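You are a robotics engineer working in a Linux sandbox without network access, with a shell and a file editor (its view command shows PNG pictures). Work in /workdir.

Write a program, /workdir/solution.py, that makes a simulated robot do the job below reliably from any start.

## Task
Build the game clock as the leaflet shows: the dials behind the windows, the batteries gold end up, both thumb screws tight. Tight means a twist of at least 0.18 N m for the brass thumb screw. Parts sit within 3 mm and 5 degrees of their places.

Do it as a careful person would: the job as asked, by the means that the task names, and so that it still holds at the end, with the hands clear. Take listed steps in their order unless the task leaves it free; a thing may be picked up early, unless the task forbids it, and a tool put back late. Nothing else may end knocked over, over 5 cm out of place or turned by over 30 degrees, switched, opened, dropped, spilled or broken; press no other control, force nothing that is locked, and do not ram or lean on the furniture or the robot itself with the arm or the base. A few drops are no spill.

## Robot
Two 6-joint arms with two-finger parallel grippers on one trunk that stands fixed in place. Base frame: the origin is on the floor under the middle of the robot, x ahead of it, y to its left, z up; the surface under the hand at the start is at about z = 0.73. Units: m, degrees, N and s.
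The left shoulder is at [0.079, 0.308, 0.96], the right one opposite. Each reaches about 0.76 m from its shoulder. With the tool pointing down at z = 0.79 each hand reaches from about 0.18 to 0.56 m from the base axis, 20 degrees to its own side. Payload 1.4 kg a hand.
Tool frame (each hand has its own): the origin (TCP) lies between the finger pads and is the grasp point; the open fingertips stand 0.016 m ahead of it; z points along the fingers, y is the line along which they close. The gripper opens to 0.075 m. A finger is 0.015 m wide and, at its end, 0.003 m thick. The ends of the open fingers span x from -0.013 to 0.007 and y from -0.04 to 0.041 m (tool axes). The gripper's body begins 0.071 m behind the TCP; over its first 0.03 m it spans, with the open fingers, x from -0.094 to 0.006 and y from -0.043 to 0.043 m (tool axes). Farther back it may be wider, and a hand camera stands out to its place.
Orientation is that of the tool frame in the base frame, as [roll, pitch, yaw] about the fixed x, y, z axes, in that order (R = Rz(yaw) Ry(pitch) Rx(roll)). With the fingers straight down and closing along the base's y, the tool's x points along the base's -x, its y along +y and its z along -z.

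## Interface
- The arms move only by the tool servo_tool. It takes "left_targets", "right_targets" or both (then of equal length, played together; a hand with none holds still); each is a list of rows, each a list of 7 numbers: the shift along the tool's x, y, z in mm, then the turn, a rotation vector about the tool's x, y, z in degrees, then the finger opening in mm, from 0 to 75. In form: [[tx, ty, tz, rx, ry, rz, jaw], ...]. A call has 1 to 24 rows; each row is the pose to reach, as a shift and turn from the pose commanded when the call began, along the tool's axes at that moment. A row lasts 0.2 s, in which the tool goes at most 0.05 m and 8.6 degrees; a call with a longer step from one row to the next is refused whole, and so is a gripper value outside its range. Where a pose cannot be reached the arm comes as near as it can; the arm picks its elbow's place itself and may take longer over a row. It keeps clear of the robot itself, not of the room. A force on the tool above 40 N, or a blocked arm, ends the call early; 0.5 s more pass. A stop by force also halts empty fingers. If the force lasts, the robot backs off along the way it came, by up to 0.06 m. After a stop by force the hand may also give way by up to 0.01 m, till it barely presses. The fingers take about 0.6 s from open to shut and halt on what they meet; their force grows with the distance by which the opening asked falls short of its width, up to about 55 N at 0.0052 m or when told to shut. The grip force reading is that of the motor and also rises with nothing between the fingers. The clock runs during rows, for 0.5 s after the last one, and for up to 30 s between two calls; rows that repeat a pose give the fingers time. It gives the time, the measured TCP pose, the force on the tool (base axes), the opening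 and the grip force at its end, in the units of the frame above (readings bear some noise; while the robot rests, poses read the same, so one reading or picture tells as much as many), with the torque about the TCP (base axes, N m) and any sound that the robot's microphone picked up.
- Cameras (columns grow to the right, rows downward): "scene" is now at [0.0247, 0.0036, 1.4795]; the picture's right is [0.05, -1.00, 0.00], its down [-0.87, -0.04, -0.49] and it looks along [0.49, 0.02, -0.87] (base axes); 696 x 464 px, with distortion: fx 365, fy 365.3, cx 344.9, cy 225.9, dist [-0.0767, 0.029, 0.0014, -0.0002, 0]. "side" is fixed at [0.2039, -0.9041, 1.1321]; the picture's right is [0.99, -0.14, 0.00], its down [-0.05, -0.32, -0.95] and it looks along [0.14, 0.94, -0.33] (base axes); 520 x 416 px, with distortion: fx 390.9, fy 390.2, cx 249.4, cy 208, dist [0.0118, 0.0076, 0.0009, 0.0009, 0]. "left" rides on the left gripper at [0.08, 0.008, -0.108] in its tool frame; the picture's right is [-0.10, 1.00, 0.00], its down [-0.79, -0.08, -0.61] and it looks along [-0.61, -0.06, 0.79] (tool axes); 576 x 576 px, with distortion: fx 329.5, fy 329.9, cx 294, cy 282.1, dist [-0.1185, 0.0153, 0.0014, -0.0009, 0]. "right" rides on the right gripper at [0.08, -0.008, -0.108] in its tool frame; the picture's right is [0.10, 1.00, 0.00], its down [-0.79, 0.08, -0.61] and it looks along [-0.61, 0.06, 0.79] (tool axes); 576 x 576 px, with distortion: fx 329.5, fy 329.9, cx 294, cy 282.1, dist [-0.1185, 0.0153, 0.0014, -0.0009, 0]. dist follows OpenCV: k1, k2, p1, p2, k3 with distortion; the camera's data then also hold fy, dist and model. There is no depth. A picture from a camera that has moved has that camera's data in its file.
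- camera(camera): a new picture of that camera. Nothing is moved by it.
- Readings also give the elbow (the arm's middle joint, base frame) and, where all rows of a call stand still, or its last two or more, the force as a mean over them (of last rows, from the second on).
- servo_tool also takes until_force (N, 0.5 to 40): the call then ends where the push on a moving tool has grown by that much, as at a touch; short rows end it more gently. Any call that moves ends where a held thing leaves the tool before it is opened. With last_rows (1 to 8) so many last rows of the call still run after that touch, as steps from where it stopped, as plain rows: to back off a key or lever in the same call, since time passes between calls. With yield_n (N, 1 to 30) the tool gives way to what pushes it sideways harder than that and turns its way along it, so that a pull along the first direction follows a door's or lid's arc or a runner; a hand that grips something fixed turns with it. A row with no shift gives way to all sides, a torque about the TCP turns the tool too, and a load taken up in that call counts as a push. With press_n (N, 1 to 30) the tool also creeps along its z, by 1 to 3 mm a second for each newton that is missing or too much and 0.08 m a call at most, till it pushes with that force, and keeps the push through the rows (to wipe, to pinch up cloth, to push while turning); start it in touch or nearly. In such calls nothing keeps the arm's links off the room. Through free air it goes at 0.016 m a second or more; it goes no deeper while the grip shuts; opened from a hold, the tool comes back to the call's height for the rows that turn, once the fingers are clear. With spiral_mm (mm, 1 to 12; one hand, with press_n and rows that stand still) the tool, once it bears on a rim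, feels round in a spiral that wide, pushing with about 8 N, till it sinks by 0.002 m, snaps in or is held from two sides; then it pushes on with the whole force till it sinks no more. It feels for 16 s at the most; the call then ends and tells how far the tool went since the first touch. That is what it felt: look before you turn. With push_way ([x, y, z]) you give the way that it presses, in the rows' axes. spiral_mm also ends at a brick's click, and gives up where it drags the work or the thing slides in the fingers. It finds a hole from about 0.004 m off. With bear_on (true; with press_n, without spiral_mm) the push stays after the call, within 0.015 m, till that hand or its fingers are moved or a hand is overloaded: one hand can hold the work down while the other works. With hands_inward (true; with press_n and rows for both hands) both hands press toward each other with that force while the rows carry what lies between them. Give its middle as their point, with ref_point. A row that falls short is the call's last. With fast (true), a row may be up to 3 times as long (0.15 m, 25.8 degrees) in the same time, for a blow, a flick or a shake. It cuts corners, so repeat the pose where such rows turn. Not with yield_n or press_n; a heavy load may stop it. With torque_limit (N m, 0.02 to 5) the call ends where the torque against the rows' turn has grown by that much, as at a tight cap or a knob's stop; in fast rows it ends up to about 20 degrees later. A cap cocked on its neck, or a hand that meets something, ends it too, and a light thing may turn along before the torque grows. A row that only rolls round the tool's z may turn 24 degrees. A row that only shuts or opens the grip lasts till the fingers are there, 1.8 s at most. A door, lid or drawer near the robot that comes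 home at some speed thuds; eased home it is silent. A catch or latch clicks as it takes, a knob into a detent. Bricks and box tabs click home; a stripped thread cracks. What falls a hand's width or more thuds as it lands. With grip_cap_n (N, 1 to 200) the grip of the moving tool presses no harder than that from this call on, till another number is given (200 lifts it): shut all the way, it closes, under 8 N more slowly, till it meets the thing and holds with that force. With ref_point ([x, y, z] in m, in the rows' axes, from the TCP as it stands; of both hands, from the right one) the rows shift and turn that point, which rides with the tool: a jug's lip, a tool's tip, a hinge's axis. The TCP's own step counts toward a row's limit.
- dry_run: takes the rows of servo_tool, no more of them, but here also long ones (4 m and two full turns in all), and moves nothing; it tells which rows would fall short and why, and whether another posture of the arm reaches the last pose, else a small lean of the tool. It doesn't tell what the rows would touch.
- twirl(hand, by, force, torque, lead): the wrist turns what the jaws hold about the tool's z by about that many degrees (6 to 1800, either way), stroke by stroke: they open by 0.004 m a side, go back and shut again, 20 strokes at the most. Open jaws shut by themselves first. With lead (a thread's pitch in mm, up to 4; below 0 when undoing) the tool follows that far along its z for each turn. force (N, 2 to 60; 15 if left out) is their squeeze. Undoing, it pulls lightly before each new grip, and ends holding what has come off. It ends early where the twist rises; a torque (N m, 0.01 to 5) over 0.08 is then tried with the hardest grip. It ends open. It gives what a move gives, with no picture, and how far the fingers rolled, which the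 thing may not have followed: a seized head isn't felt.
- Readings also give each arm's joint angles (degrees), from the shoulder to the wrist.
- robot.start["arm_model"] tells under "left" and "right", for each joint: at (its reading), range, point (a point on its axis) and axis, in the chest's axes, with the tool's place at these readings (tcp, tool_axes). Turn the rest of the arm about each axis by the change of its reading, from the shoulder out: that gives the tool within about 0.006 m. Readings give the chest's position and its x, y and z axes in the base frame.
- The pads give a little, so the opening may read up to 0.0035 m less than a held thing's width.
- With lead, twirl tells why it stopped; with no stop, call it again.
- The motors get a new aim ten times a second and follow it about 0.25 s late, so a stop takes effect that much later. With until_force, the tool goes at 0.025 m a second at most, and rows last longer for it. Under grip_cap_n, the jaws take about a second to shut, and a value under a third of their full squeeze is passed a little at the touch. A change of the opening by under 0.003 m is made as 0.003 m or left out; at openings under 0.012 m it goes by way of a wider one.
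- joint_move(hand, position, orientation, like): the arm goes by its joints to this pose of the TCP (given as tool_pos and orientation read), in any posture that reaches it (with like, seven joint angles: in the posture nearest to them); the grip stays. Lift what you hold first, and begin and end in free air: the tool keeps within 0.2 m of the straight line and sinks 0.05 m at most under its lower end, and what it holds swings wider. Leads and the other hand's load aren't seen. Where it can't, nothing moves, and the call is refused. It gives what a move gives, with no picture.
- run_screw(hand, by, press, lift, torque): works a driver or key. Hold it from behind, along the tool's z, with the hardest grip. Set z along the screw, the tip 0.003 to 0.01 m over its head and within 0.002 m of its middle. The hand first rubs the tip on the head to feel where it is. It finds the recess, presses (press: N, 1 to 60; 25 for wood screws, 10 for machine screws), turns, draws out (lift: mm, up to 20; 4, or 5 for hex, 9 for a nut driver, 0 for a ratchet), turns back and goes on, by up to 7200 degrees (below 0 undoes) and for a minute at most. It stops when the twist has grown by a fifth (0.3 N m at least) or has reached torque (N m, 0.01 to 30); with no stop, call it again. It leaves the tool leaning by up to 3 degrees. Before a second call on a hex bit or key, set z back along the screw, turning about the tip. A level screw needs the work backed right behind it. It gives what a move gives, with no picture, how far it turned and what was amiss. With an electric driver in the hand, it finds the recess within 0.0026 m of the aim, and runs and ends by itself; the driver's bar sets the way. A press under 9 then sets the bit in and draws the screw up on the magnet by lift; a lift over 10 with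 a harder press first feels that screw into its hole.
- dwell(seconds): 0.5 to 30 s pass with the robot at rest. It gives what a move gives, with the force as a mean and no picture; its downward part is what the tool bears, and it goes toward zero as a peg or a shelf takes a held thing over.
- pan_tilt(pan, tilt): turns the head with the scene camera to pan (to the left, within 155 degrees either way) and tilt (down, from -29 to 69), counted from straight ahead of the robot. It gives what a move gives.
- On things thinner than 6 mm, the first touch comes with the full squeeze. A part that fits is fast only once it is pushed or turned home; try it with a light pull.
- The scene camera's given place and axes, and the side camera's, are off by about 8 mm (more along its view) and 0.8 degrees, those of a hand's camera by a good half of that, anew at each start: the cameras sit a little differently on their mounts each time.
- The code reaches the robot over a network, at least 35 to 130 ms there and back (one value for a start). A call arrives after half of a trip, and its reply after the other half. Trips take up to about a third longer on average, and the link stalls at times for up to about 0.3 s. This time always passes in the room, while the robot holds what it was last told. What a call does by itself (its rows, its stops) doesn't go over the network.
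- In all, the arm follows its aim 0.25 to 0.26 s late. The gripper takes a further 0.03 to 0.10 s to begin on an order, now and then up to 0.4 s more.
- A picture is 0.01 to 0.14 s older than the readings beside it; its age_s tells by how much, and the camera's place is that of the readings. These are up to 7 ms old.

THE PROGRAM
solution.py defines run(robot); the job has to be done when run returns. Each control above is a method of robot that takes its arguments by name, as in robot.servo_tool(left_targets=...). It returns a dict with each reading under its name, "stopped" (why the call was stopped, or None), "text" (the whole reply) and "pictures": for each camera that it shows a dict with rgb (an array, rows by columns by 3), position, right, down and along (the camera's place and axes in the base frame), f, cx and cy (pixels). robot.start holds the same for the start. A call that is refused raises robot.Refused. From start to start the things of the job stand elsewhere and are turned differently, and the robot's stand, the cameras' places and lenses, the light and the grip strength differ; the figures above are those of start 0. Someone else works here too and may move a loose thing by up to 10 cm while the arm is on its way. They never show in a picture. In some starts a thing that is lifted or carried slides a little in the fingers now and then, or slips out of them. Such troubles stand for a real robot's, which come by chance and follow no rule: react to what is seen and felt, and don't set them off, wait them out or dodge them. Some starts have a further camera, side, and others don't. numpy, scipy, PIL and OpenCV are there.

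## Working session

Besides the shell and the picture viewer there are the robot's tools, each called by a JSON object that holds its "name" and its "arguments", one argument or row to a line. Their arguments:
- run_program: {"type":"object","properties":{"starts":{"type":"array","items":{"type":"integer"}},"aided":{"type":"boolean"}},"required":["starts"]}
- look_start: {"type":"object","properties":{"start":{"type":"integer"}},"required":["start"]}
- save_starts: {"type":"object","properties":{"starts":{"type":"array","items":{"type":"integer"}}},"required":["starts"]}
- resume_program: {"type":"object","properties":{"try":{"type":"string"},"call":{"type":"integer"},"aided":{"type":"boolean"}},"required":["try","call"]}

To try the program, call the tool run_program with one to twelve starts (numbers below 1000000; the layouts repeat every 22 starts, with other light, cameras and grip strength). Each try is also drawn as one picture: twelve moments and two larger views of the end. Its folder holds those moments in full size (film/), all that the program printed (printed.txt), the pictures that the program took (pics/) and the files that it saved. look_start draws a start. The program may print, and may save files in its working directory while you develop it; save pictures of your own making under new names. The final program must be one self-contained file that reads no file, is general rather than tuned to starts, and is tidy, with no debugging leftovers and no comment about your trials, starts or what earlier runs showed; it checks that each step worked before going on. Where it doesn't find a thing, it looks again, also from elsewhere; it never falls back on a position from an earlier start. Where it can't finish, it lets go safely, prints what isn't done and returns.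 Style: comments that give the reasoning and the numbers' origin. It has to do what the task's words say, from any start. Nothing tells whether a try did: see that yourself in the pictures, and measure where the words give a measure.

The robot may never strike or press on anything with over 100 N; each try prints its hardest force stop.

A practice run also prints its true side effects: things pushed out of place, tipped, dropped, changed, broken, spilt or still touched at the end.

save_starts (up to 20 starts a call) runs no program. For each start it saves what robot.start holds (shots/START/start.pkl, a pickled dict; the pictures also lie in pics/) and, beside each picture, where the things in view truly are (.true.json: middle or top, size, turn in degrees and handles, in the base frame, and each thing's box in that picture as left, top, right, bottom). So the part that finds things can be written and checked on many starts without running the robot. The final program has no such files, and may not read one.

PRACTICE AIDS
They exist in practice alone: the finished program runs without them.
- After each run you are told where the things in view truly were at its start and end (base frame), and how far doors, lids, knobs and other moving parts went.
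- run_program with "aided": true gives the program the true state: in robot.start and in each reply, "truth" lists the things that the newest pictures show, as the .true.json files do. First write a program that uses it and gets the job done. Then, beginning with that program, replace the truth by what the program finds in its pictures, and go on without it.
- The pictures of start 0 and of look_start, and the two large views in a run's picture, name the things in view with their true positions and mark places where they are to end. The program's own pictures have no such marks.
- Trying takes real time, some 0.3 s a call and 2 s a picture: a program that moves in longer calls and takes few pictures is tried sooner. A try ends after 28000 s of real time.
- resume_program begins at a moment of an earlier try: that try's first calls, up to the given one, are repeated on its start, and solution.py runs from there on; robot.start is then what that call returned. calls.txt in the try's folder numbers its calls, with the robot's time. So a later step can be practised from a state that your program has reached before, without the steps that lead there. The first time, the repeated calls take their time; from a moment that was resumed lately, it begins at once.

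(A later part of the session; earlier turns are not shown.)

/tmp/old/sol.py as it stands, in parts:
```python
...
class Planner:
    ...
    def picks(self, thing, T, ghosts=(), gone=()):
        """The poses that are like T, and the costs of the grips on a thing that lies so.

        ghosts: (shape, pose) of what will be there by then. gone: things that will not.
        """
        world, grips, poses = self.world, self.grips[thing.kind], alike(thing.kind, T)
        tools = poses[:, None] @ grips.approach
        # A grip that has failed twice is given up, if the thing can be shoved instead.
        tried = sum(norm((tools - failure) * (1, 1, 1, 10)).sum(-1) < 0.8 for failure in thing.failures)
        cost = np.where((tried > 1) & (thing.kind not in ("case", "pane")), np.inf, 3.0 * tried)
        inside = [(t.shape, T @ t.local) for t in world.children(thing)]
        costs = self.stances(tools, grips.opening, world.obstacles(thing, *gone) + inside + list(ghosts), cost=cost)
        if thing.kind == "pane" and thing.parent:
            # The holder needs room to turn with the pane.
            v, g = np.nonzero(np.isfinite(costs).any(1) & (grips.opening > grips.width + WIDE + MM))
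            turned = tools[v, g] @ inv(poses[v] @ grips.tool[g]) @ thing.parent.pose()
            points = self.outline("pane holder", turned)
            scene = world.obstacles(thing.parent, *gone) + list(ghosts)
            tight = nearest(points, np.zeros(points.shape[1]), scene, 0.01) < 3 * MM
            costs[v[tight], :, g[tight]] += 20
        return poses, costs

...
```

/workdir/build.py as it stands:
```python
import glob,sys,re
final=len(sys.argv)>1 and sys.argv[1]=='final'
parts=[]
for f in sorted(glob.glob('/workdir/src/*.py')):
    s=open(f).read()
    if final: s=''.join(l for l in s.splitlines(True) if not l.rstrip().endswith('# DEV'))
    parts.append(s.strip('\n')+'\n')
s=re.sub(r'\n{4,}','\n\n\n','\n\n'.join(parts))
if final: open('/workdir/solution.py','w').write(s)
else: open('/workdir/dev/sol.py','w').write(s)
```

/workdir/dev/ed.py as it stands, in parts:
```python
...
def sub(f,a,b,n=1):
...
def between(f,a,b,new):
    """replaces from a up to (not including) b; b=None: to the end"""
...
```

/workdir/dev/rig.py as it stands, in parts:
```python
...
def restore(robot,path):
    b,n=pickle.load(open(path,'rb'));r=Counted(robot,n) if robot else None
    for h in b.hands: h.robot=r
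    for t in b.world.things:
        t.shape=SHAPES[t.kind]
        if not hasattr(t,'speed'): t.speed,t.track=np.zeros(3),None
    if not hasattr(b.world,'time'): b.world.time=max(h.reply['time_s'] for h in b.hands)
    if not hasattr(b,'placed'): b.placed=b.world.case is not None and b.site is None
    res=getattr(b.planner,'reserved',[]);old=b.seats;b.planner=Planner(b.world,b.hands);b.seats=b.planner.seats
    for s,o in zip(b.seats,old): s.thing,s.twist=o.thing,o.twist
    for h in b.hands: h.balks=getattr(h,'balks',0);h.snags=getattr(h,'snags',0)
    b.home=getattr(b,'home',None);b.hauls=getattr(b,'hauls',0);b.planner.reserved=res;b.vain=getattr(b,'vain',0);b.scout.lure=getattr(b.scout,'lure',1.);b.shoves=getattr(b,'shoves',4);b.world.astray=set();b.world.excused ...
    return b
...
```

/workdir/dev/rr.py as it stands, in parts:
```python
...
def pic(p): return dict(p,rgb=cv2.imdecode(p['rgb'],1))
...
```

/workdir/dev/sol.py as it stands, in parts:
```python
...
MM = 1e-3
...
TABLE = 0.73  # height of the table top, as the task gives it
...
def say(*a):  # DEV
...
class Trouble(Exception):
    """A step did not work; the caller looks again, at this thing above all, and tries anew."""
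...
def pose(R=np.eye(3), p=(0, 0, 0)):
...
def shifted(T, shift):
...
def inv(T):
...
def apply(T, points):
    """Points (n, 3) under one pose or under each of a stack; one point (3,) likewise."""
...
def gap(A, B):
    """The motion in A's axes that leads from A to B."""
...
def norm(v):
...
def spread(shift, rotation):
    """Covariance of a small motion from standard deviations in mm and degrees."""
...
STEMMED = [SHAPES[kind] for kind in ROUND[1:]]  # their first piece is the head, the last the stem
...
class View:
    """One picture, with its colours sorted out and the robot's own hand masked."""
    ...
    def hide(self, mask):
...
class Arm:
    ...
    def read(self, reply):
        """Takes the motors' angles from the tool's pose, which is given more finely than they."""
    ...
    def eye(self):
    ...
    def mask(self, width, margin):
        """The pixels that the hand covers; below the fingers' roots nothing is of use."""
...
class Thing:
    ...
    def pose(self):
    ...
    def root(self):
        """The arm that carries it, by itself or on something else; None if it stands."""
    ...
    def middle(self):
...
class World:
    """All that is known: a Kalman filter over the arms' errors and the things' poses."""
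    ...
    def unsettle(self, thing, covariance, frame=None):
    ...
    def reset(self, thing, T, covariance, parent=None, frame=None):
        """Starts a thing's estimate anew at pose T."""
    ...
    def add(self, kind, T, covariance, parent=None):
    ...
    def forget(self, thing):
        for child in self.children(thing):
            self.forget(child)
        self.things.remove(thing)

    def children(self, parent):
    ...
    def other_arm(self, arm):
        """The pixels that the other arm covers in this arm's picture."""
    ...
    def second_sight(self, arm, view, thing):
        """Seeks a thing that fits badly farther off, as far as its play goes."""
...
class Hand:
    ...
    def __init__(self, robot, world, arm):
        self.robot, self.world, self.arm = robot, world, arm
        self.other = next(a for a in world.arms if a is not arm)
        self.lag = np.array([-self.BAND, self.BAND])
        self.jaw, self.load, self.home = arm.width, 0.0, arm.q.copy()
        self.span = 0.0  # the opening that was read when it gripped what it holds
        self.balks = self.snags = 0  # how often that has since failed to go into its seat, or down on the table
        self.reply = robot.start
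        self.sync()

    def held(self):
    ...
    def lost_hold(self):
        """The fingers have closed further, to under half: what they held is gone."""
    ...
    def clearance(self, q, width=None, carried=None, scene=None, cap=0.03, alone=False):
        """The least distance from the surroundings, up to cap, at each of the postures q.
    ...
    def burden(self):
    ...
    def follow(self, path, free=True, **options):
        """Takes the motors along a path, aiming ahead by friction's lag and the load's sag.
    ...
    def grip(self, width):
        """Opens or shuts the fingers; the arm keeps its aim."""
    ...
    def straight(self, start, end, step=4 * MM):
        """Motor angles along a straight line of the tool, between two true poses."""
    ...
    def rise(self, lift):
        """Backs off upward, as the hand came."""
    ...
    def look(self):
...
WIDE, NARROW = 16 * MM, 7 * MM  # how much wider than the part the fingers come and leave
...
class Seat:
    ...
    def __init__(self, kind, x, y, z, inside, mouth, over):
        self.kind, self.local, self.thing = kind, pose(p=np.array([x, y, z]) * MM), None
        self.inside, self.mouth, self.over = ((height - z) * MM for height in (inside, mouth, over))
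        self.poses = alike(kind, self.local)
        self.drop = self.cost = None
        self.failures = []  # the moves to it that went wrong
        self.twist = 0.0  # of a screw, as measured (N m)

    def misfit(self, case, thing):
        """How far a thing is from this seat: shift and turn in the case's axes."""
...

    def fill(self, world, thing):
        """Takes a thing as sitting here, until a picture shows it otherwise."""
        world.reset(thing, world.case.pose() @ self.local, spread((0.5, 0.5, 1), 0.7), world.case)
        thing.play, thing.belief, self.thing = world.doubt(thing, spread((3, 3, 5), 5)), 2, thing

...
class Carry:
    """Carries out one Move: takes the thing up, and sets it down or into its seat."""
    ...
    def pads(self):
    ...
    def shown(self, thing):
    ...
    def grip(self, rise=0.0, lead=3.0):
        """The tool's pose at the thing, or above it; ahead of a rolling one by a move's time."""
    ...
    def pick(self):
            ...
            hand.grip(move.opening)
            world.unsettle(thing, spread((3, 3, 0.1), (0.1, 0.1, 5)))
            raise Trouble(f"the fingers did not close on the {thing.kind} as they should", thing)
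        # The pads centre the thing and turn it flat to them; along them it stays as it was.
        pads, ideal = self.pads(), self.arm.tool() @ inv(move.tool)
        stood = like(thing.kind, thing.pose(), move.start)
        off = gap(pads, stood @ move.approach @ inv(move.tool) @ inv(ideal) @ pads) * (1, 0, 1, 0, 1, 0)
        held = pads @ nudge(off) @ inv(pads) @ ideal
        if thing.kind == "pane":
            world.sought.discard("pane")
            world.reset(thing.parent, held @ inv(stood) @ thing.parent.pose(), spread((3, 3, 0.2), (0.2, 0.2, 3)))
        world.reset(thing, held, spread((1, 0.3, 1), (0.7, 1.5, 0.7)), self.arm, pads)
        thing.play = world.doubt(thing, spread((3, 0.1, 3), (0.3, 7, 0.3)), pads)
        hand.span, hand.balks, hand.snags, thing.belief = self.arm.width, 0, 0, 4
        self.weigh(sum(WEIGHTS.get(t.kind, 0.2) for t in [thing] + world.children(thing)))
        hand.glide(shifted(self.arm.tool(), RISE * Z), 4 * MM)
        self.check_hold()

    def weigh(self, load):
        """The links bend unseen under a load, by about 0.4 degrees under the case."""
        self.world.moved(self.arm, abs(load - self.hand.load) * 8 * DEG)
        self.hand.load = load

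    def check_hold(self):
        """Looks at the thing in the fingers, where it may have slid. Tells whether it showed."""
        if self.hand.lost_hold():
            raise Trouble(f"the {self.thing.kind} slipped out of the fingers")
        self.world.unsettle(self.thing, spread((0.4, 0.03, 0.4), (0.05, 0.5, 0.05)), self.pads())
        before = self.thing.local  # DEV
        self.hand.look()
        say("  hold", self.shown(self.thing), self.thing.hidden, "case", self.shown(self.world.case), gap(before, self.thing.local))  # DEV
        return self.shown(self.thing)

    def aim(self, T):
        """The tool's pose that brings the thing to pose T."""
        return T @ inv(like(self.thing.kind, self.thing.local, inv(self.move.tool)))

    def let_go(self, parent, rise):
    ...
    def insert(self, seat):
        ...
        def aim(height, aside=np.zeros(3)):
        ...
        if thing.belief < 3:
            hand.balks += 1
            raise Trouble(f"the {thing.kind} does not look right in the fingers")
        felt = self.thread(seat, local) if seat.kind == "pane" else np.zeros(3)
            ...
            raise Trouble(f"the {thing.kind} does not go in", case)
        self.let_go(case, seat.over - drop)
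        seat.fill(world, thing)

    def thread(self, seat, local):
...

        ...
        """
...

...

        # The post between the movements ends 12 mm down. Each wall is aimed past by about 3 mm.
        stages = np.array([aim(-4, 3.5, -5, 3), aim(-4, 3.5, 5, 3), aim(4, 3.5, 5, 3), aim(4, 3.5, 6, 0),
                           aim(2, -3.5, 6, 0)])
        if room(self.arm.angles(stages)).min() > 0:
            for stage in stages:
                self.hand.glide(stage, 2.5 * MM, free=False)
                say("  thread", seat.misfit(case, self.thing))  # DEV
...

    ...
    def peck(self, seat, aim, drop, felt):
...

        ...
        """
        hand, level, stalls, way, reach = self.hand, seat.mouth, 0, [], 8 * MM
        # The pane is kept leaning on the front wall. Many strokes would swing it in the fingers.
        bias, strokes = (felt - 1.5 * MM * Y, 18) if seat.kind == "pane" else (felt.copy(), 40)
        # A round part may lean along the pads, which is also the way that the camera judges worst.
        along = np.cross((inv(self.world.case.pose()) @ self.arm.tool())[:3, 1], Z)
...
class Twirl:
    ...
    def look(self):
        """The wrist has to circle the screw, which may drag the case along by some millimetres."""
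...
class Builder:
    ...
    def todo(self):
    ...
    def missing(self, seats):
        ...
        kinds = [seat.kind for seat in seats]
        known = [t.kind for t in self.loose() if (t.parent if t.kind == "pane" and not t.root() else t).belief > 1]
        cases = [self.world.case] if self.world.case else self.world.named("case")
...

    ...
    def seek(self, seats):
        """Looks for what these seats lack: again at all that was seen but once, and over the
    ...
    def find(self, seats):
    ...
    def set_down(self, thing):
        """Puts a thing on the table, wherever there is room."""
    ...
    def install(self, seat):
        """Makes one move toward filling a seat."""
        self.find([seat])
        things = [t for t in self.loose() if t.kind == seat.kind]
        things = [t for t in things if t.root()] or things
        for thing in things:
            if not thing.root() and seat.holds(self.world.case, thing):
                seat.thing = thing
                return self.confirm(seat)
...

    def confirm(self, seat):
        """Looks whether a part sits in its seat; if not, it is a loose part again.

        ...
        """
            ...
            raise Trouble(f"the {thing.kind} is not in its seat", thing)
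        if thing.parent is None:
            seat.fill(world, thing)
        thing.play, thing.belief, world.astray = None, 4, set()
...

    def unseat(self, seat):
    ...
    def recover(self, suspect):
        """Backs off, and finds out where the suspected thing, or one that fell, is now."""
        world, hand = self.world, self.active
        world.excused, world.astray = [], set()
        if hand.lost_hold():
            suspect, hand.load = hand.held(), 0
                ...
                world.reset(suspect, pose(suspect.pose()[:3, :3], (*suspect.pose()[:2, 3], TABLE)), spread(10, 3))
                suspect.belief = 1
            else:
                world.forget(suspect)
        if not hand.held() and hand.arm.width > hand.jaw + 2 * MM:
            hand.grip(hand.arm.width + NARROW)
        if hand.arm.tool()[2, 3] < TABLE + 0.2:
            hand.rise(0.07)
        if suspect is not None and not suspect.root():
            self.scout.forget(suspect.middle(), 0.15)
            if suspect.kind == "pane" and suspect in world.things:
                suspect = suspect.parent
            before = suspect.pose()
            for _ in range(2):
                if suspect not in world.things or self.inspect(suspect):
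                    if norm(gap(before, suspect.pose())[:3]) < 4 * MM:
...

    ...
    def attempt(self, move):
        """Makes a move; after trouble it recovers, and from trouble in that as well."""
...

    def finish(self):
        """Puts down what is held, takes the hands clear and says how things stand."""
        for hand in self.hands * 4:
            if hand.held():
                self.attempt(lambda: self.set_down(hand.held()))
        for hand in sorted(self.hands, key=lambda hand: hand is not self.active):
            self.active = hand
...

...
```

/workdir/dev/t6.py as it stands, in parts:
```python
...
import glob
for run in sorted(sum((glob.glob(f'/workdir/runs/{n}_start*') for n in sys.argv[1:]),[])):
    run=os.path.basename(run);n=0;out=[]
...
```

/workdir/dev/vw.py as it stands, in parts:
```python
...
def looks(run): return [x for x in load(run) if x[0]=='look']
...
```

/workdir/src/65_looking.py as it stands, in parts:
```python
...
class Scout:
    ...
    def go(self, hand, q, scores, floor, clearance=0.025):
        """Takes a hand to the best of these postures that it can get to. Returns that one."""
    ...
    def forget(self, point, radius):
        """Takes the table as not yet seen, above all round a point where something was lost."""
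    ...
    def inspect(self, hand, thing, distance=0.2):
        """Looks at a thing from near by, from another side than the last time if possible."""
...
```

```bash
cd /workdir; sed -n 1,200p src/75_planning.py
```

```text
# ------------------------------------------------------------------------------- planning
# Costs are sums of small numbers, 1 for a mild drawback; what can't be done costs infinity.

RISE = 0.04  # how far the hand comes straight down on a part, and lifts it
STROKE_GAP = 10 * MM  # how much wider than a screw's head the fingers go back round it
FETCH = 14  # seconds from choosing a grip until the fingers shut, as a rule
STOPOVER = 4  # the cost of putting a part down to grip it anew
# The upright hand round the head of a screw that stands in the case, every 15 degrees of roll.
TWIRLS = pose(about(Z, np.arange(24) * 15 * DEG) @ FLANGE[:3, :3], 0.137 * Z)
# The shut hand with its fingertips at the origin, pointing down and out to any way, at any roll.
SHOVES = np.array([pose(about(Z, way) @ about(Y, -lean) @ about(Z, roll) @ FLANGE[:3, :3]) @ pose(p=-16 * MM * Z)
                   for way, lean, roll in grid(range(0, 360, 45), (0, 12, 26, 40), range(0, 360, 30)) * DEG])
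# The rocker as a hook, hanging down and out along x with its lower end at the origin; and the
# patch of table under the hand that holds it so.
HOOKS = np.vstack([alike("rocker", pose(about(Z, way) @ about(Y, -lean)) @ pose(p=np.array([50, 0, -4]) * MM))
                   for way, lean in grid((-20, -10, 0, 10, 20), (90, 100, 110, 120)) * DEG])
LANE = Shape([box("dark", (-330, 30), (-115, 115), (-12, -10))])


def cheapest(costs):
    return np.unravel_index(np.argmin(costs), costs.shape)


class Move:
    """One carrying of a thing: the hand, its grip, and the thing's poses as they suit that grip.

    end: the number of the goal that it goes to, or None for a stopover.
    """

    def __init__(self, hand, grips, grip, start, goal, end):
        self.hand, self.grip, self.start, self.goal, self.end = hand, grip, start, goal, end
        self.tool, self.width = grips.tool[grip], grips.width[grip]
        self.approach, self.opening = grips.approach[grip], grips.opening[grip]


class Planner:
    """Chooses hands, grips and places. Its tables of costs run over (pose, hand, grip)."""

    def __init__(self, world, hands):
        self.world, self.hands = world, hands
        self.grips = {kind: Grips(kind) for kind in PINCHES}
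        self.seats = seats(self.grips)
        self.reserved = []  # (shape, pose) of places that are kept free for the hook

    def strain(self, tools, low=0, high=RISE):
        """The cost of each hand's posture (last axis) on the straight way up from tool poses."""
        ends = np.array([shifted(tools, np.multiply.outer(rise, Z)) for rise in (low, high)])
        costs = []
        for hand in self.hands:
            q = solve(hand.arm.base @ nudge(hand.arm.errors[4]), ends) - hand.arm.errors[0]
            # The wrist's stop comes sooner by its offset; with the arm far out, by nearly twice that.
            spare = np.minimum(room(q), room(q + hand.arm.errors[0] * (0, 0, 0, 1.8, 0, 0))).min(0)
            cost = np.interp(spare / DEG, (4, 9, 14, 20), (2, 0.5, 0.15, 0))
            cost += np.clip(np.abs(q[0, ..., 4]) / (40 * DEG) - 1, 0, 2)
            costs.append(np.where(spare > 4 * DEG, cost, np.inf))
        # The wrist has to stay off the slab that the arms stand on.
        wrist = apply(ends[0], inv(FLANGE)[:3, 3])
        slab = np.where((wrist[..., 0] < 0.21) & (wrist[..., 2] < 0.96), np.inf, 0)
        return np.stack(costs, -1) + slab[..., None]

    def stances(self, tools, width, scene, low=0, high=RISE, cost=0, usable=workable):
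        """The costs of tools (pose, grip) that are open so wide, among the things of a scene."""
        low, width, cost = (np.broadcast_to(a, tools.shape[:2]) for a in (low, width, cost))
        cost = cost + 3 * np.abs(tools[..., 2, 1])
        costs = np.full((*tools.shape[:2], 2), np.inf)
        some = usable(tools) & np.isfinite(cost)
        costs[some] = cost[some, None] + self.strain(tools[some], low[some], high)
        for hand, table in zip(self.hands, np.moveaxis(costs, -1, 0)):
            for share in (0, 0.5, 1):
                some = np.isfinite(table)
                if some.any():
                    rise = low[some] + share * (high - low[some])
                    q = hand.arm.angles(shifted(tools[some], np.outer(rise, Z)))
                    clear = hand.clearance(q, width[some], scene=scene, cap=0.012, alone=True)
                    table[some] += np.where(clear > 3 * MM, 0.7 * (1 - clear / 0.012) ** 2, np.inf)
        return np.swapaxes(costs, 1, 2)

    def picks(self, thing, T, ghosts=(), gone=()):
        """The poses that are like T, and the costs of the grips on a thing that lies so.

        ghosts: (shape, pose) of what will be there by then. gone: things that will not.
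        """
        world, grips, poses = self.world, self.grips[thing.kind], alike(thing.kind, T)
        tools = poses[:, None] @ grips.approach
        # A grip that has failed twice is given up, if the thing can be shoved instead.
        tried = sum(norm((tools - failure) * (1, 1, 1, 10)).sum(-1) < 0.8 for failure in thing.failures)
        cost = np.where((tried > 1) & (thing.kind not in ("case", "pane")), np.inf, 3.0 * tried)
        inside = [(t.shape, T @ t.local) for t in world.children(thing)]
        scene = world.obstacles(thing, *gone) + list(ghosts)
        costs = self.stances(tools, grips.opening, scene + inside, cost=cost)
        costs[:, [hand.held() not in (None, thing) for hand in self.hands]] = np.inf
        # On the way down, nothing should stand between the thing and the camera.
        v, g = np.nonzero(np.isfinite(costs).any(1))
        sight = apply(tools[v, g], np.linspace(PAD * Z, EYE, 9)[1:]) + np.outer(np.linspace(0, RISE / 2, 9)[1:], Z)
        costs[v, :, g] += 1.5 * (nearest(sight, np.zeros(8), scene, 0.01) < MM)[:, None]
        if thing.kind == "pane" and isinstance(thing.parent, Thing):
            # The holder needs room to turn with the pane.
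            v, g = np.nonzero(np.isfinite(costs).any(1) & (grips.opening > grips.width + WIDE + MM))
            turned = tools[v, g] @ inv(poses[v] @ grips.tool[g]) @ thing.parent.pose()
            points = self.outline("pane holder", turned)
            scene = world.obstacles(thing.parent, *gone) + list(ghosts)
            tight = nearest(points, np.zeros(points.shape[1]), scene, 0.01) < 3 * MM
            costs[v[tight], :, g[tight]] += 20
        return poses, costs

    def holding(self, thing):
        """The same for a thing that is in a hand: only the grip that it has is possible."""
        grips = self.grips[thing.kind]
        off = gap(inv(thing.local), grips.tool)
        costs = np.full((1, 2, len(off)), np.inf)
        costs[0, self.world.arms.index(thing.parent),
              np.argmin(norm(off[:, :3]) + 0.05 * norm(off[:, 3:]) + 1e-4 * grips.cost)] = 0
        return thing.pose()[None], costs

    def puts(self, thing, seat, T):
        """The same for a seat, with the case at pose T."""
        grips, poses = self.grips[seat.kind], T @ seat.poses
        scene = self.world.obstacles(self.world.case, thing)
        costs = self.stances(poses[:, None] @ grips.tool, grips.width + NARROW, scene,
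                             seat.drop, seat.over, seat.cost)
        for move in seat.failures:
            costs[:, self.hands.index(move.hand), move.grip] += 0.7
            costs[move.end, self.hands.index(move.hand)] += 0.7
        return poses, costs

    def places(self, yaws):
        """Poses on a 2 cm grid on the table, where it is known and within reach."""
        ground, every = self.world.ground, np.s_[::2, ::2]
        fine = (ground.inside > 0.02) & (ground.apart > 0) & (ground.reach < 0.56) & (ground.reach > 0.18)
        spots = pose(p=ground.points.reshape(*ground.SIZE, 3)[every][fine[every]])
        return (spots[:, None] @ pose(about(Z, np.arange(yaws) * 2 * np.pi / yaws))).reshape(-1, 4, 4)

    def outline(self, kind, poses):
        """Points about 10 mm apart along the edges of the box round a kind, and along its floor."""
        shape = SHAPES[kind]
        ticks = [np.linspace(a, b, int((b - a) / 0.012) + 2) for a, b in zip(shape.low, shape.high)]
        edges = [grid(*[t if j == k else t[[0, -1]] for j, t in enumerate(ticks)]) for k in range(3)]
        return apply(poses, np.vstack(edges + [grid(ticks[0], shape.middle[1:2], shape.low[2:])]))

    def elbow_room(self, kind, poses, scene, cap):
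        """How far a kind at these poses stays from other things, the unknown and the table's edge."""
        ground, points = self.world.ground, self.outline(kind, poses)
        known = np.minimum(ground.at(ground.inside, points) + 0.01, ground.at(ground.apart, points) + 0.02)
        return np.minimum(known.min(1), nearest(points, np.zeros(points.shape[1]), scene, cap))

    def stopovers(self, thing, scene):
        """Poses on the table in which a thing could be left: the poses, rough costs of the
        grips there, and a fee for each."""
        kind, grips, found = thing.kind, self.grips[thing.kind], []
        for n, rest in enumerate(RESTING[kind]):
            upright = kind in ROUND and abs(rest[2, 2]) > 0.99
            places = self.world.rng.permutation(self.places(1 if upright else 12))[:1500]
            free = self.elbow_room(kind, places @ rest, scene, 0.05)
            # Not only the roomiest, which may all be out of one hand's reach.
            order = np.argsort(-free + self.world.rng.uniform(0, 0.04, len(free)))[:120 if n else 400]
            order = order[free[order] > 0.015]
            tools = alike(kind, rest)[:, None] @ grips.tool
            some = workable(tools)
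            widths = np.broadcast_to(grips.opening, some.shape)[some]
            some[some] = (apply(tools[some], hand_points(widths))[..., 2] - HAND_RADII).min(1) > 0
            costs = np.full((len(grips.tool), len(order), 2), np.inf)
            np.minimum.at(costs, np.nonzero(some)[1], self.strain(places[order] @ tools[some][:, None]))
            found.append((places[order] @ rest, np.moveaxis(costs, 0, -1),
                          STOPOVER + (n > 0) + 30 * (0.05 - free[order])))
        return map(np.concatenate, zip(*found))

    def plan(self, thing, goals, puts, ghosts=(), aside=False):
        """The cost of bringing a thing to one of the goals, and the next Move on that way.

        aside: that move has to be to a stopover, clear of the ghosts (things still to come).
        """
        grips = self.grips[thing.kind]
        starts, picks = self.holding(thing) if thing.root() else self.picks(thing, thing.ahead(FETCH))
        take, onward = picks.min(0) + grips.cost, puts.min(0)

        def move(goals, puts, final):
            end, h, g = cheapest(take + puts)
            return Move(self.hands[h], grips, g, starts[picks[:, h, g].argmin()], goals[end], end if final else None)

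        best = np.inf if aside else (take + onward).min(), move(goals, puts, True)
        # The pane could not be taken up again from the table.
        if best[0] < STOPOVER + 2 or thing.kind == "pane" and not aside:
            return best
        reserved = self.reserved * (thing.kind != "rocker")
        poses, rough, fees = self.stopovers(thing, self.world.obstacles(thing) + reserved + list(ghosts))
        if not len(poses):
            return best
        # What the rest of the way costs with each grip, and from each stopover.
        for _ in range(3):
            rest = fees + (rough + grips.cost + onward).min((1, 2))
            onward = np.minimum(onward, (rough + rest[:, None, None]).min(0))
        total = (take + rough).min((1, 2)) + rest
        for n, i in enumerate(np.argsort(total)[:60]):
            if total[i] < best[0] - 0.5 and (n < 12 or np.isinf(best[0])):
                stops, there = self.picks(thing, poses[i], ghosts)
                cost = (take + there).min() + fees[i] + (there + grips.cost + onward).min()
                if cost < best[0]:
                    best = cost, move(stops, there, False)
        return best
```

```bash
cd /workdir/dev; python - <<'EOF'
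from ed import *
sub('80','''        world.reset(thing, held, spread((1, 0.3, 1), (0.7, 1.5, 0.7)), self.arm, pads)
        thing.play = world.doubt(thing, spread((3, 0.1, 3), (0.3, 7, 0.3)), pads)
        hand.span, hand.balks, hand.snags, thing.belief = self.arm.width, 0, 0, 4
''','''        hand.span, hand.balks, hand.snags, thing.belief = self.arm.width, 0, 0, 4
        hand.gripped = inv(self.arm.tool()) @ held
        self.as_gripped()
''')
sub('80','''        if thing.kind == "pane":
            world.sought.discard("pane")
            world.reset(thing.parent,''','''        if thing.kind == "pane" and thing.parent:
            world.sought.discard("pane")
            world.reset(thing.parent,''')
sub('80','''    def weigh(self, load):''','''    def as_gripped(self):
        """Takes the thing to sit as it was gripped. Between its wide faces the pane turns less."""
        world, thing, turn = self.world, self.thing, 0.5 if self.thing.kind == "pane" else 1
        doubt = spread((1, 0.3, 1), np.multiply(turn, (0.7, 1.5, 0.7)))
        world.reset(thing, self.arm.tool() @ self.hand.gripped, doubt, self.arm, self.pads())
        thing.play = world.doubt(thing, spread((3, 0.1, 3), np.multiply(turn, (0.3, 7, 0.3))), self.pads())

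    def weigh(self, load):''')
between('80','''        if self.hand.lost_hold():
            raise Trouble(f"the {self.thing.kind} slipped''','''    def aim(self, T):''','''        thing, before = self.thing, self.thing.local
        if self.hand.lost_hold():
            raise Trouble(f"the {thing.kind} slipped out of the fingers")
        if thing.kind == "pane":
            # It shows only edge on, and the errors of such pictures would add up.
            self.as_gripped()
        self.world.unsettle(thing, spread((0.4, 0.03, 0.4), (0.05, 0.5, 0.05)), self.pads())
        self.hand.look()
        if thing.kind == "pane" and not self.shown(thing):
            thing.local = before
        say("  hold", self.shown(thing), thing.hidden, "case", self.shown(self.world.case), gap(self.hand.gripped if thing.kind == "pane" else before, thing.local))  # DEV
        return self.shown(thing)

''')
sub('80','''        # The post between the movements ends 12 mm down. Each wall is aimed past by about 3 mm.
        stages = np.array([aim(-4, 3.5, -5, 3), aim(-4, 3.5, 5, 3), aim(4, 3.5, 5, 3), aim(4, 3.5, 6, 0),
                           aim(2, -3.5, 6, 0)])
''','''        # The post between the movements ends 12 mm down. Each wall is aimed past by about 3 mm.
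        # A failure hints that the pane sits askew in the fingers, so it is tilted more after one.
        tilt = 5 if self.hand.balks % 2 else 3
        stages = np.array([aim(-4, 3.5, -5, tilt), aim(-4, 3.5, 5, tilt), aim(4, 3.5, 5, tilt), aim(4, 3.5, 6, 0),
                           aim(2, -3.5, 6, 0)])
''')
sub('80','''        hand, level, stalls, way, reach = self.hand, seat.mouth, 0, [], 8 * MM
''','''        hand, level, stalls, way, reach = self.hand, seat.mouth, 0, [], 8 * MM
        if (height := seat.misfit(self.world.case, self.thing)[2]) < level - 3.5 * MM:
            level, reach = height, 16 * MM
''')
sub('80','''        self.let_go(case, seat.over - drop)
        seat.fill(world, thing)
''','''        seat.entered = True
        self.let_go(case, seat.over - drop)
        seat.fill(world, thing)
''')
sub('60','''        self.span = 0.0  # the opening that was read when it gripped what it holds
''','''        self.span, self.gripped = 0.0, None  # the opening and that thing's pose when it gripped what it holds
''')
sub('50','''        self.things.remove(thing)
''','''        self.things = [other for other in self.things if other is not thing]
''')
sub('70','''        self.failures = []  # the moves to it that went wrong
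''','''        self.failures = []  # the moves to it that went wrong
        self.deep = self.mouth > 0.025  # little shows of the part in it
        self.entered = False  # a part has been let go in it, or has slipped out right above it
''')
sub('70','''    def fill(self, world, thing):''','''    def under(self, case, thing):
        """Whether a thing would fall into it."""
        off = self.misfit(case, thing)
        return thing.kind == self.kind and norm(off[:2]) < 8 * MM and off[2] < self.over + 0.015

    def fill(self, world, thing):''')
sub('85','''(t.parent if t.kind == "pane" and not t.root() else t).belief > 1]''','''(t if t.root() else t.parent or t).belief > 1]''')
sub('85','''        """Makes one move toward filling a seat."""
        self.find([seat])
''','''        """Makes one move toward filling a seat."""
        if seat.deep and seat.entered and not self.seek([other for other in self.todo() if other.kind == seat.kind]):
            # The part is nowhere else, so it is in there, unless the pictures say otherwise.
            seat.thing, seat.entered = self.world.add(seat.kind, np.eye(4), spread(0, 0)), False
            return self.confirm(seat)
        self.find([seat])
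''')
between('85','''    def confirm(self, seat):''','''        if thing.parent is None:
            seat.fill''','''    def confirm(self, seat, felt=True):
        """Looks whether a part sits in its seat; if not, it is a loose part again.

        The pictures vote. If the hand felt it go in, a draw will do; and in a deep seat, where
        little shows, that feeling counts as much as a picture.
        """
        world, thing, against, good = self.world, seat.thing, 0, 0
        world.astray = {thing.kind} if thing.shape in STEMMED else set()
        for n in range(4):
            seat.fill(world, thing)
            if n:
                self.inspect(thing, distance=0.17)
            else:
                self.active.look()
            say("  seated", thing.seen == world.pictures, thing.hidden, thing.belief, seat.misfit(world.case, thing))  # DEV
            holds = seat.holds(world.case, thing)
            against, good = against + (not holds), good + (holds and thing.seen == world.pictures)
            unopposed = felt and not against and (n > (thing.shape in STEMMED) or thing.hidden)
            if good > against or against == 2 or unopposed:
                break
        if against > good + (seat.deep if felt else -1):
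            self.unseat(seat)
            raise Trouble(f"the {thing.kind} is not in its seat", thing)
''')
sub('85','''        world, hand = self.world, self.active
        world.excused, world.astray = [], set()
''','''        world, hand, seat = self.world, self.active, None
        world.excused, world.astray = [], set()
''')
sub('85','''                suspect.belief = 1
            else:
                world.forget(suspect)
''','''                suspect.belief = 1
            elif seat := next((seat for seat in self.todo() if seat.deep and seat.under(world.case, suspect)), None):
                seat.fill(world, suspect)
                seat.entered = True
            else:
                world.forget(suspect)
''')
sub('85','''            hand.rise(0.07)
        if suspect is not None and not suspect.root():
            self.scout.forget(suspect.middle(), 0.15)
            if suspect.kind == "pane" and suspect in world.things:
                suspect = suspect.parent
''','''            hand.rise(0.07)
        if seat:
            self.confirm(seat, felt=False)
        elif suspect is not None and not suspect.root():
            self.scout.forget(suspect.middle(), 0.15)
            if suspect.kind == "pane" and suspect in world.things:
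                suspect = suspect.parent or suspect
''')
sub('85','''    def finish(self):
        """Puts down what is held, takes the hands clear and says how things stand."""
        for hand in self.hands * 4:
            if hand.held():
                self.attempt(lambda: self.set_down(hand.held()))
''','''    def abandon(self, thing):
        """The last resort: lowers a thing where it hangs, as far as there is room, and lets it go."""
        hand = self.active = self.hands[self.world.arms.index(thing.parent)]
        tool, height = hand.arm.tool(), apply(thing.pose(), thing.shape.body)[:, 2].min() - TABLE
        path = hand.straight(tool, shifted(tool, -height * Z))
        if (free := np.cumprod(hand.clearance(path, carried=hand.burden()) > 0).sum()):
            hand.follow(path[:free], free=False)
        self.world.forget(thing)
        hand.load = 0
        hand.grip(hand.arm.width + NARROW)
        hand.rise(0.1)

    def finish(self):
        """Puts down what is held, takes the hands clear and says how things stand."""
        for way in [self.set_down] * 4 + [self.abandon]:
            for hand in self.hands:
                if hand.held():
                    self.attempt(lambda: way(hand.held()))
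''')
EOF
cd /workdir; python - <<'EOF'
s=open('dev/rig.py').read()
s=s.replace("s.thing,s.twist=o.thing,o.twist","s.thing,s.twist,s.entered=o.thing,o.twist,getattr(o,'entered',False)")
s=s.replace("h.snags=getattr(h,'snags',0)","h.snags=getattr(h,'snags',0);h.gripped=getattr(h,'gripped',h.held() and h.held().local)")
open('dev/rig.py','w').write(s)
EOF
python build.py; cat dev/ed.py | head -20; sed -n 1,102p src/65_looking.py
```

```text
import glob
def _f(f): return glob.glob('/workdir/src/'+f+'*')[0] if '/' not in f else f
def sub(f,a,b,n=1):
    f=_f(f)
    s=open(f).read(); assert s.count(a)>=1,(f,a); open(f,'w').write(s.replace(a,b,n))
def between(f,a,b,new):
    """replaces from a up to (not including) b; b=None: to the end"""
    f=_f(f)
    s=open(f).read(); i=s.index(a); j=s.index(b,i+1) if b else len(s); open(f,'w').write(s[:i]+new+s[j:])
# -------------------------------------------------------------------------------- looking

class Scout:
    """Chooses where to look from, out of a pool of postures whose camera faces downward."""

    def __init__(self, world, hands):
        self.world, self.hands, self.pool = world, hands, {}
        for hand in hands:
            # Swing, shoulder, elbow, the hand's pitch, its lean and its roll.
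            q = world.rng.uniform((-100, -25, -65, -70, -50, -112), (100, 85, 60, 30, 50, 112), (20000, 6)) * DEG
            q[:, 3] -= q[:, 1] + q[:, 2]
            T = hand.arm.tool(q)
            x, y, z = T[:, :3, 3].T
            self.pool[hand] = q[(room(q) > 10 * DEG) & (x > 0.15) & (z > TABLE + 0.06) & (z < TABLE + 0.42) &
                                (np.hypot(x - hand.arm.base[0, 3], y - hand.arm.base[1, 3]) > 0.18) &
                                ((T @ hand.arm.eye())[:, 2, 2] < -0.3)]
        ground = world.ground
        cells = ground.points.reshape(*ground.SIZE, 3)[::3, ::3]
        self.spots = cells[(ground.reach[::3, ::3] < 0.85) & (cells[..., 0] > 0.1)] + 0.015 * Z
        self.covered, self.lure = np.zeros(len(self.spots)), 1.0

    def postures(self, hand):
        """Those of the pool that keep wrist and camera off the walls."""
        ground, q = self.world.ground, self.pool[hand]
        frames = hand.arm.frames(q)
        points = np.stack([frames[3], frames[-1], frames[-1] @ hand.arm.eye()])[..., :3, 3]
        return q[ground.at(ground.room, points).min(0) > 0.08]

    def quality(self, hand, q, points, scene=None):
        """How well points show from postures: 1 from 0.3 m straight above, 0 if not at all."""
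        arm = hand.arm
        cameras = arm.tool(q) @ arm.eye()
        seen = apply(inv(cameras), points)
        shows = ~lookup(cv2.dilate(arm.mask(hand.jaw, 15).astype(np.uint8), np.ones((41, 41))) > 0,
                        arm.lens.project(seen))
        for camera, rays, clear in zip(cameras, seen, shows) if scene else ():
            rays = rays[clear]
            depth = cast([(shape, inv(camera) @ T) for shape, T in scene], rays / rays[:, 2:])[0]
            clear[clear] = depth > rays[:, 2]
        distance = norm(seen)
        steep = np.clip((cameras[:, None, 2, 3] - points[:, 2]) / distance * 1.4, 0, 1)
        return shows * steep * 0.3 / np.maximum(distance, 0.15)

    def go(self, hand, q, scores, floor, clearance=0.025):
        """Takes a hand to the best of these postures that it can get to. Returns that one."""
        order = np.argsort(-scores)[:40]
        order = order[scores[order] > 0]
        if not len(order):
            return None
        low = hand.spheres(hand.arm, q[order], hand.jaw)
        fine = (low[0][..., 2] - low[1]).min(1) > TABLE + floor
        fine &= hand.clearance(q[order], carried=hand.burden()) > clearance
        for i in order[fine][:4]:
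            if hand.route(hand.arm.q, q[i], hand.burden()):
                hand.travel(q[i])
                return q[i]
        return None

    def forget(self, point, radius):
        """Takes the table as not yet seen, above all round a point where something was lost."""
        self.covered[:] = 0
        self.lure = 0.05 + np.exp(-(norm((self.spots - point)[:, :2]) / radius) ** 2)

    def sweep(self, hand):
        """Takes the picture that shows the most of the table not yet seen. Returns its gain."""
        world, ground = self.world, self.world.ground
        beyond = (ground.at(ground.inside, self.spots) < 0) * ground.at(ground.strange, self.spots)
        # Where no table shows and no part is known, there is something to be made out.
        riddle = (ground.at(ground.apart, self.spots) < 0.01) & (ground.at(ground.inside, self.spots) > 0.02) & \
            (ground.at(ground.reach, self.spots) < 0.72)
        want = self.lure * (0.25 ** (self.covered + beyond) + 2 * riddle * 0.6 ** self.covered)
        q = world.rng.permutation(self.postures(hand))[:1000]
        # Until all is known, the hand stays well above the tallest part.
        q = q[hand.arm.tool(q)[:, 2, 3] > TABLE + 0.19]
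        effort = 1 + 0.1 * np.abs(q - hand.arm.q).max(1)
        q = q[np.argsort(-(np.minimum(self.quality(hand, q, self.spots), 1) ** 2 @ want) / effort)[:40]]
        tall = [(t.shape, t.pose()) for t in world.named("case", "closed case", "movement") if not isinstance(t.parent, Thing)]
        gains = np.minimum(self.quality(hand, q, self.spots, tall), 1) ** 2
        if self.go(hand, q, gains @ want / (1 + 0.1 * np.abs(q - hand.arm.q).max(1)), 0.16) is None:
            return 0
        hand.look()
        gain = np.minimum(self.quality(hand, hand.arm.q[None], self.spots, tall)[0], 1) ** 2
        self.covered += gain
        return gain @ want

    def inspect(self, hand, thing, distance=0.2):
        """Looks at a thing from near by, from another side than the last time if possible."""
        world, arm = self.world, hand.arm
        points = apply(thing.pose(), thing.shape.skin[::len(thing.shape.skin) // 25])
        q = self.postures(hand)
        way = (arm.tool(q) @ arm.eye())[:, :3, 3] - thing.middle()
        near = np.exp(-(np.log(norm(way) / (distance + 0.6 * thing.shape.radius)) / 0.45) ** 2)
        near *= np.clip(angle_between(way, arm.camera()[:3, 3] - thing.middle()) / (35 * DEG), 0.3, 1)
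        near *= unit(way)[:, 2].clip(0) ** 0.5
        order = np.argsort(-np.nan_to_num(near) * (self.quality(hand, q, points[::4]) > 0).mean(1) ** 3)[:40]
        others = [(t.shape, t.pose()) for t in world.things if t is not thing and t.kind != "pane"]
        share = (self.quality(hand, q[order], points, others) > 0).mean(1)
        scores = near[order] * share ** 3 * (share > 0.5) / (1 + 0.1 * np.abs(q[order] - arm.q).max(1))
        if self.go(hand, q[order], scores, 0.03) is None:
            return False
        hand.look()
        return thing.seen == world.pictures
```

```bash
cd /workdir/dev; cat > t7.py <<'EOF'
"""in-hand pane fits from the as-gripped prior"""
from vw import *
import glob
for run in sorted(sum((glob.glob(f'/workdir/runs/{n}_start*') for n in sys.argv[1:]),[])):
    run=os.path.basename(run);n=0;out=[];g0=None
    for i,x in enumerate(looks(run)):
        arms,things,*_=pickle.loads(x[4])
        p=[t for t in things if t.kind=='pane' and t.parent is arms[x[1]=='right']]
        if not p: continue
        w=World.__new__(World);w.arms,w.things,P,w.pictures,w.case,w.sought=pickle.loads(x[4])
        for t in w.things: t.shape=SHAPES[t.kind];t.speed=np.zeros(3)
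        w.P=np.zeros((312,)*2);w.P[:len(P),:len(P)]=P;w.rng=np.random.default_rng(0)
        a=w.arms[x[1]=='right'];t=next(t for t in w.things if t.kind=='pane' and t.parent is a)
        if g0 is None: g0=t.local
        c=Carry.__new__(Carry);c.world,c.thing,c.arm=w,t,a;c.hand=type('H',(),dict(gripped=g0));c.as_gripped()
        w.unsettle(t, spread((0.4, 0.03, 0.4), (0.05, 0.5, 0.05)), c.pads())
        v=View(pic(x[2]),a.lens);v.hide(a.mask(a.width,3)|w.other_arm(a))
        before=w.P[t.slots,t.slots].copy();f=w.second_sight(a,v,t);wide=not np.allclose(before,w.P[t.slots,t.slots],rtol=1e-3,atol=0)
        out.append('-' if not f else '%s%.2f%s[%s]'%('W' if wide else ' ',f.score,' ' if f.score>GOOD and f.share>.4 or f.score>SURE and f.share>.15 else 'x',' '.join('%4.1f'%k for k in (f.motion/np.repeat((MM,DEG),3))[[0,2,3,4]])))
        n+=1
        if n>=4: break
    print(run[-3:],' '.join(out),flush=True)
EOF
(python t7.py 048 053 > /tmp/t7a.txt 2>&1 &) ; python t7.py 054 > /tmp/t7b.txt 2>&1; sleep 25; cat /tmp/t7a.txt /tmp/t7b.txt
```

```text
193  0.77 [-3.0 -0.9  0.8  1.1]  0.90 [ 0.1  0.2  0.1  0.1]  0.91 [-0.2  0.1  0.2  0.1] -
194  0.81 [-3.8 -2.7 -0.7  1.6]  0.65 [-3.4 -2.7 -0.7  1.2]  0.51x[-2.5 -1.8 -0.5  1.4] W0.78 [-2.4 -6.4 -0.5  2.4]
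196  0.97 [-0.2 -0.1 -0.0 -0.2]  0.99 [-0.3 -0.5  0.1  0.0]  0.99 [-0.2 -0.5  0.1  0.0]  0.96 [ 0.1  0.0  0.0 -0.1]
197  0.94 [-0.1 -0.2 -0.1 -0.1]  0.96 [ 0.1 -0.6 -0.2 -0.3]  0.96 [ 0.3 -0.6 -0.2 -0.4]  1.00 [ 0.1 -0.2 -0.0 -0.5]
198  0.99 [-1.8  0.3  0.6  0.8]  0.96 [ 0.6  0.3 -0.1  0.2]  0.92 [ 0.8  0.4 -0.0  0.1]  1.00 [ 0.6  0.3  0.1 -0.0]
199  0.91 [-1.0 -1.0  0.0 -0.4]  0.96 [-1.0 -1.3 -0.3 -0.4]  0.73 [-1.5  0.6  0.5  1.4]  0.92 [-0.7 -1.1 -0.7 -0.4]
200  0.82 [ 0.7  1.2 -0.2 -0.9]  0.69 [ 1.2  0.8 -0.2 -1.1]  0.66 [ 1.3  0.8 -0.2 -1.1]  0.65 [ 0.8  1.1 -0.2 -0.9]
201  0.98 [ 0.9  0.1  0.2 -0.0]  0.96 [ 0.6  0.0  0.2 -0.2]  0.95 [ 0.3  0.2  0.2  0.3]  0.98 [ 0.4  0.3  0.3  0.0]
202  0.91 [ 1.2 -0.1 -0.1 -0.3]  1.00 [ 0.4  0.2  0.0  0.2]  1.00 [ 0.5  0.2 -0.0 -0.0]  0.94 [ 0.5  0.1 -0.0 -0.0]
203  0.94 [-0.3  0.2  0.2  0.1]  0.83 [-0.1  0.2 -0.1  0.0]  0.92 [-0.2  0.3 -0.0  0.1]  0.99 [-0.1  0.3  0.1 -0.1]
204  1.00 [ 0.5  0.3 -0.3  0.1]  1.00 [ 0.2  0.1 -0.0 -0.1]  1.00 [ 0.1  0.1 -0.0 -0.1]  1.00 [-0.1  0.2  0.1  0.0]
205  0.67 [-1.5  0.3  0.0  0.4]  0.84 [ 0.2 -0.4  0.1 -0.4]  0.65 [-0.2 -0.6  0.1 -0.4]  0.60x[ 0.5 -0.5  0.1 -0.3]
206  1.00 [ 0.3  0.2 -0.2 -0.2]  1.00 [-0.7 -0.5  0.1  0.5]  1.00 [-0.6 -0.4  0.0  0.4]  0.92 [ 0.6  0.8  0.0 -0.4]
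207  0.99 [ 0.2  0.2  0.0  0.1]  0.84 [-0.4 -0.2  0.1  0.1]  0.79 [ 0.1 -0.0  0.2  0.0] -
208  1.00 [-0.3 -0.0  0.1  0.4]  1.00 [-2.5 -0.9 -0.3  0.8]  1.00 [-2.4 -0.9 -0.3  0.7]  1.00 [-2.0 -0.6  0.2  0.2]
209  0.99 [-0.2  0.1 -0.1  0.1]  0.97 [ 0.6 -0.4  0.2 -0.4]  0.97 [ 0.2  0.1  0.3 -0.0]  1.00 [ 0.1  0.0  0.2 -0.0]
210  0.99 [ 1.2 -0.5 -0.2  0.1]  0.99 [ 2.6 -0.3 -0.2 -0.4]  0.99 [ 1.9 -0.4 -0.1 -0.1]  0.95 [ 0.5 -0.3 -0.0  0.5]
211  0.97 [ 0.3  0.5 -0.1 -0.3]  1.00 [ 0.0  0.4 -0.2 -0.4]  0.99 [-0.1  0.4 -0.2 -0.4]  1.00 [ 0.6  0.4 -0.1 -0.4]
212  0.88 [ 0.0 -0.2 -0.0  0.5]  0.84 [-0.3 -0.0  0.1  0.7]  0.96 [-0.4 -0.0  0.0  0.8]  0.86 [-0.3 -0.0  0.0  0.7]
213  0.91 [ 0.2 -0.2 -0.2 -0.2]  0.98 [ 0.0 -0.0 -0.1 -0.2]  0.90 [ 0.0  0.1  0.0 -0.1]  0.90 [-0.4  0.0 -0.0  0.2]
214  0.89 [-0.1 -0.2  0.6  0.0] W0.82 [-4.8  0.8 -0.2  0.2]  0.99 [-0.4  0.2  0.4 -0.0]  1.00 [-0.4  0.1  0.0  0.0]
215  0.99 [ 1.0 -0.6 -0.3 -0.1]  0.74 [ 0.3  0.3 -0.2 -0.6]  0.79 [-0.5 -0.3 -0.2 -0.2]  0.87 [ 0.0  0.0 -0.0 -0.1]
216  0.42x[-0.1  0.2  0.4  0.2]  0.85 [ 0.6  0.0  0.1 -0.0]  0.85 [ 0.6  0.1  0.1 -0.0]  0.92 [ 0.4  0.0  0.0  0.1]
217  0.99 [ 0.3  0.4  0.1 -0.2]  0.88 [-0.3  0.2  0.4  0.3]  0.90 [-0.4  0.1  0.4  0.3]  0.90 [ 0.0  0.0  0.0 -0.0]
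218  0.99 [ 0.4  0.1 -0.0  0.4]  0.97 [ 0.1 -0.2 -0.0  0.2]  1.00 [-0.6 -0.1  0.1  0.4]  1.00 [ 0.2 -0.1 -0.1  0.4]
219  0.83 [ 0.5 -0.5  0.2  0.1]  1.00 [ 0.2 -0.5 -0.0  0.3]  0.99 [-0.3 -0.3  0.0  0.6]  0.93 [ 0.1 -0.3  0.1  0.5]
220  1.00 [ 1.0 -0.2  0.1 -0.3]  0.94 [ 0.6  0.7  0.5  0.4]  1.00 [ 0.1 -0.1  0.2 -0.2]  1.00 [ 0.2  0.2  0.2 -0.1]
221  0.99 [-1.1  0.0 -0.0  0.4]  1.00 [-1.2  0.2 -0.0  0.0]  1.00 [-1.1  0.2 -0.0  0.0]  1.00 [-0.7  0.1 -0.1 -0.1]
222  0.84 [ 0.4  1.2 -0.0 -0.4]  0.85 [ 2.3  0.4 -0.3 -0.6]  0.85 [ 2.0  0.6 -0.3 -0.5]  0.84 [ 2.0  0.7 -0.0 -0.5]
223  0.98 [ 0.6  0.2 -0.0 -0.7]  1.00 [ 0.2  0.3  0.2 -0.6]  0.97 [ 0.3  0.3  0.1 -0.6]  1.00 [-0.5  0.2  0.0  0.1]
224  0.89 [-2.1  0.2  0.0  0.2]  0.82 [-0.0  0.3 -0.2 -0.6]  0.87 [-0.8  0.2 -0.1 -0.2]
225  0.88 [ 1.4  0.8  0.3 -0.7]  0.95 [ 0.0  0.2 -0.0  0.0]  0.95 [ 0.2  0.3 -0.1 -0.1]  0.91 [-0.2  0.1  0.0  0.0]
226  0.63 [-0.9 -0.0 -0.6  0.1]  0.92 [-0.4  0.3 -0.1 -0.1]  0.89 [-0.0  0.3 -0.2 -0.3]  1.00 [-0.4 -0.0  0.0 -0.2]
227  0.41x[ 0.1 -0.8  0.0 -0.2]  0.54x[ 1.4 -0.6 -0.1  0.1]  0.64 [ 0.1 -0.4  0.6  0.9]  0.79 [ 0.4 -2.0  0.1  0.7]
228  0.98 [ 0.1 -0.2 -0.2  0.0]  1.00 [-1.2 -0.7  0.1  0.8]  1.00 [-1.0 -0.6  0.0  0.6]  1.00 [-0.3 -0.3 -0.0  0.2]
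229  1.00 [-0.9 -0.2  0.2  0.5]  0.86 [-0.9 -0.0 -0.0  0.3]  0.94 [-1.4 -0.3  0.2  0.5] W0.93 [-11.9 -0.1  0.1  5.9]
```

```bash
cd /workdir/dev; python - <<'EOF'
from ed import *
between('80','''    def as_gripped(self):''','''    def weigh(self, load):''','''    def as_gripped(self):
        """Takes the thing to sit as it was gripped. The pane's wide faces let it turn only half
        as much as other things, and it swings only where it has been pushed on a wall."""
        world, thing = self.world, self.thing
        turn, swing = (0.5, 1.5 * (1 + self.hand.balks)) if thing.kind == "pane" else (1, 7)
        doubt = spread((1, 0.3, 1), np.multiply(turn, (0.7, 1.5, 0.7)))
        world.reset(thing, self.arm.tool() @ self.hand.gripped, doubt, self.arm, self.pads())
        thing.play = world.doubt(thing, spread((3, 0.1, 3), (0.3 * turn, swing, 0.3 * turn)), self.pads())

''')
sub('80','turn, swing = (0.5','turn, sway = (0.5');sub('80','(0.3 * turn, swing, 0.3 * turn)','(0.3 * turn, sway, 0.3 * turn)')
EOF
cd /workdir; python build.py; sed -i 's/^def run(robot): .*/def run(robot): until(robot,2)/' dev/runner.py; cp dev/runner.py solution.py; cat solution.py; for s in 221 223 225; do echo "--- $s"; grep -n "Trouble\|dropped\|^==" runs/054_start$s/log.txt | grep -B1 "Trouble\|dropped" | grep -v "^--" | cut -c1-170; done
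```

```text
import os; os.environ['OMP_NUM_THREADS']='1'; os.environ['OPENBLAS_NUM_THREADS']='1'
import sys; sys.path.insert(0,'/workdir/dev')
from rig import *
def run(robot): until(robot,2)
--- 221
125:== the battery (part 5) | call 244 look 63 t 444 cpu 73
135:Trouble: the hand does not get down to the battery.
244:== the screw (part 11) | call 453 look 122 t 783 cpu 110
302:Trouble: the screw does not go in.
303:== the screw (part 11) | call 530 look 139 t 917 cpu 118
360:Trouble: the screw does not go in.
366:== the screw (part 11) | call 609 look 155 t 1063 cpu 126
380:Trouble: the case is not where it was.
--- 223
22:== moving the case | call 127 look 34 t 246 cpu 78
29:Trouble: the left arm was stopped: stopped in row 8 (left hand): the held thing left the tool; the commanded pose is now the measured one.
30:The case was dropped.
33:== moving the case | call 148 look 38 t 311 cpu 101
43:Trouble: the left arm was stopped: out of reach.
187:== the white plunger (part 9) | call 407 look 111 t 772 cpu 163
190:Trouble: the left arm was stopped: out of reach.
191:== the white plunger (part 9) | call 414 look 112 t 783 cpu 164
196:Trouble: the left arm was stopped: out of reach.
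197:== the white plunger (part 9) | call 425 look 115 t 797 cpu 165
201:Trouble: the left arm was stopped: out of reach.
231:== the screw (part 11) | call 484 look 133 t 878 cpu 172
235:Trouble: the screw lies otherwise than it seemed.
236:== the screw (part 11) | call 492 look 135 t 891 cpu 173
246:Trouble: the case is not where it was.
248:== the screw (part 11) | call 519 look 142 t 933 cpu 176
252:Trouble: the screw does not look right in the fingers.
--- 225
47:== moving the case | call 94 look 26 t 186 cpu 46
57:Trouble: the left arm was stopped: stopped in row 11 (left hand): the held thing left the tool; the commanded pose is now the measured one.
58:The case was dropped.
61:== moving the case | call 113 look 31 t 217 cpu 63
70:Trouble: the place for the case is no longer free.
78:== moving the case | call 139 look 38 t 275 cpu 81
82:Trouble: the black plunger lies otherwise than it seemed.
107:== the pane (part 1) | call 188 look 51 t 390 cpu 106
110:Trouble: the pane is not where it was.
136:== the movement (part 2) | call 235 look 62 t 470 cpu 116
185:Trouble: the movement does not go in.
295:== the black plunger (part 8) | call 486 look 129 t 894 cpu 154
313:Trouble: the black plunger does not go in.
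```

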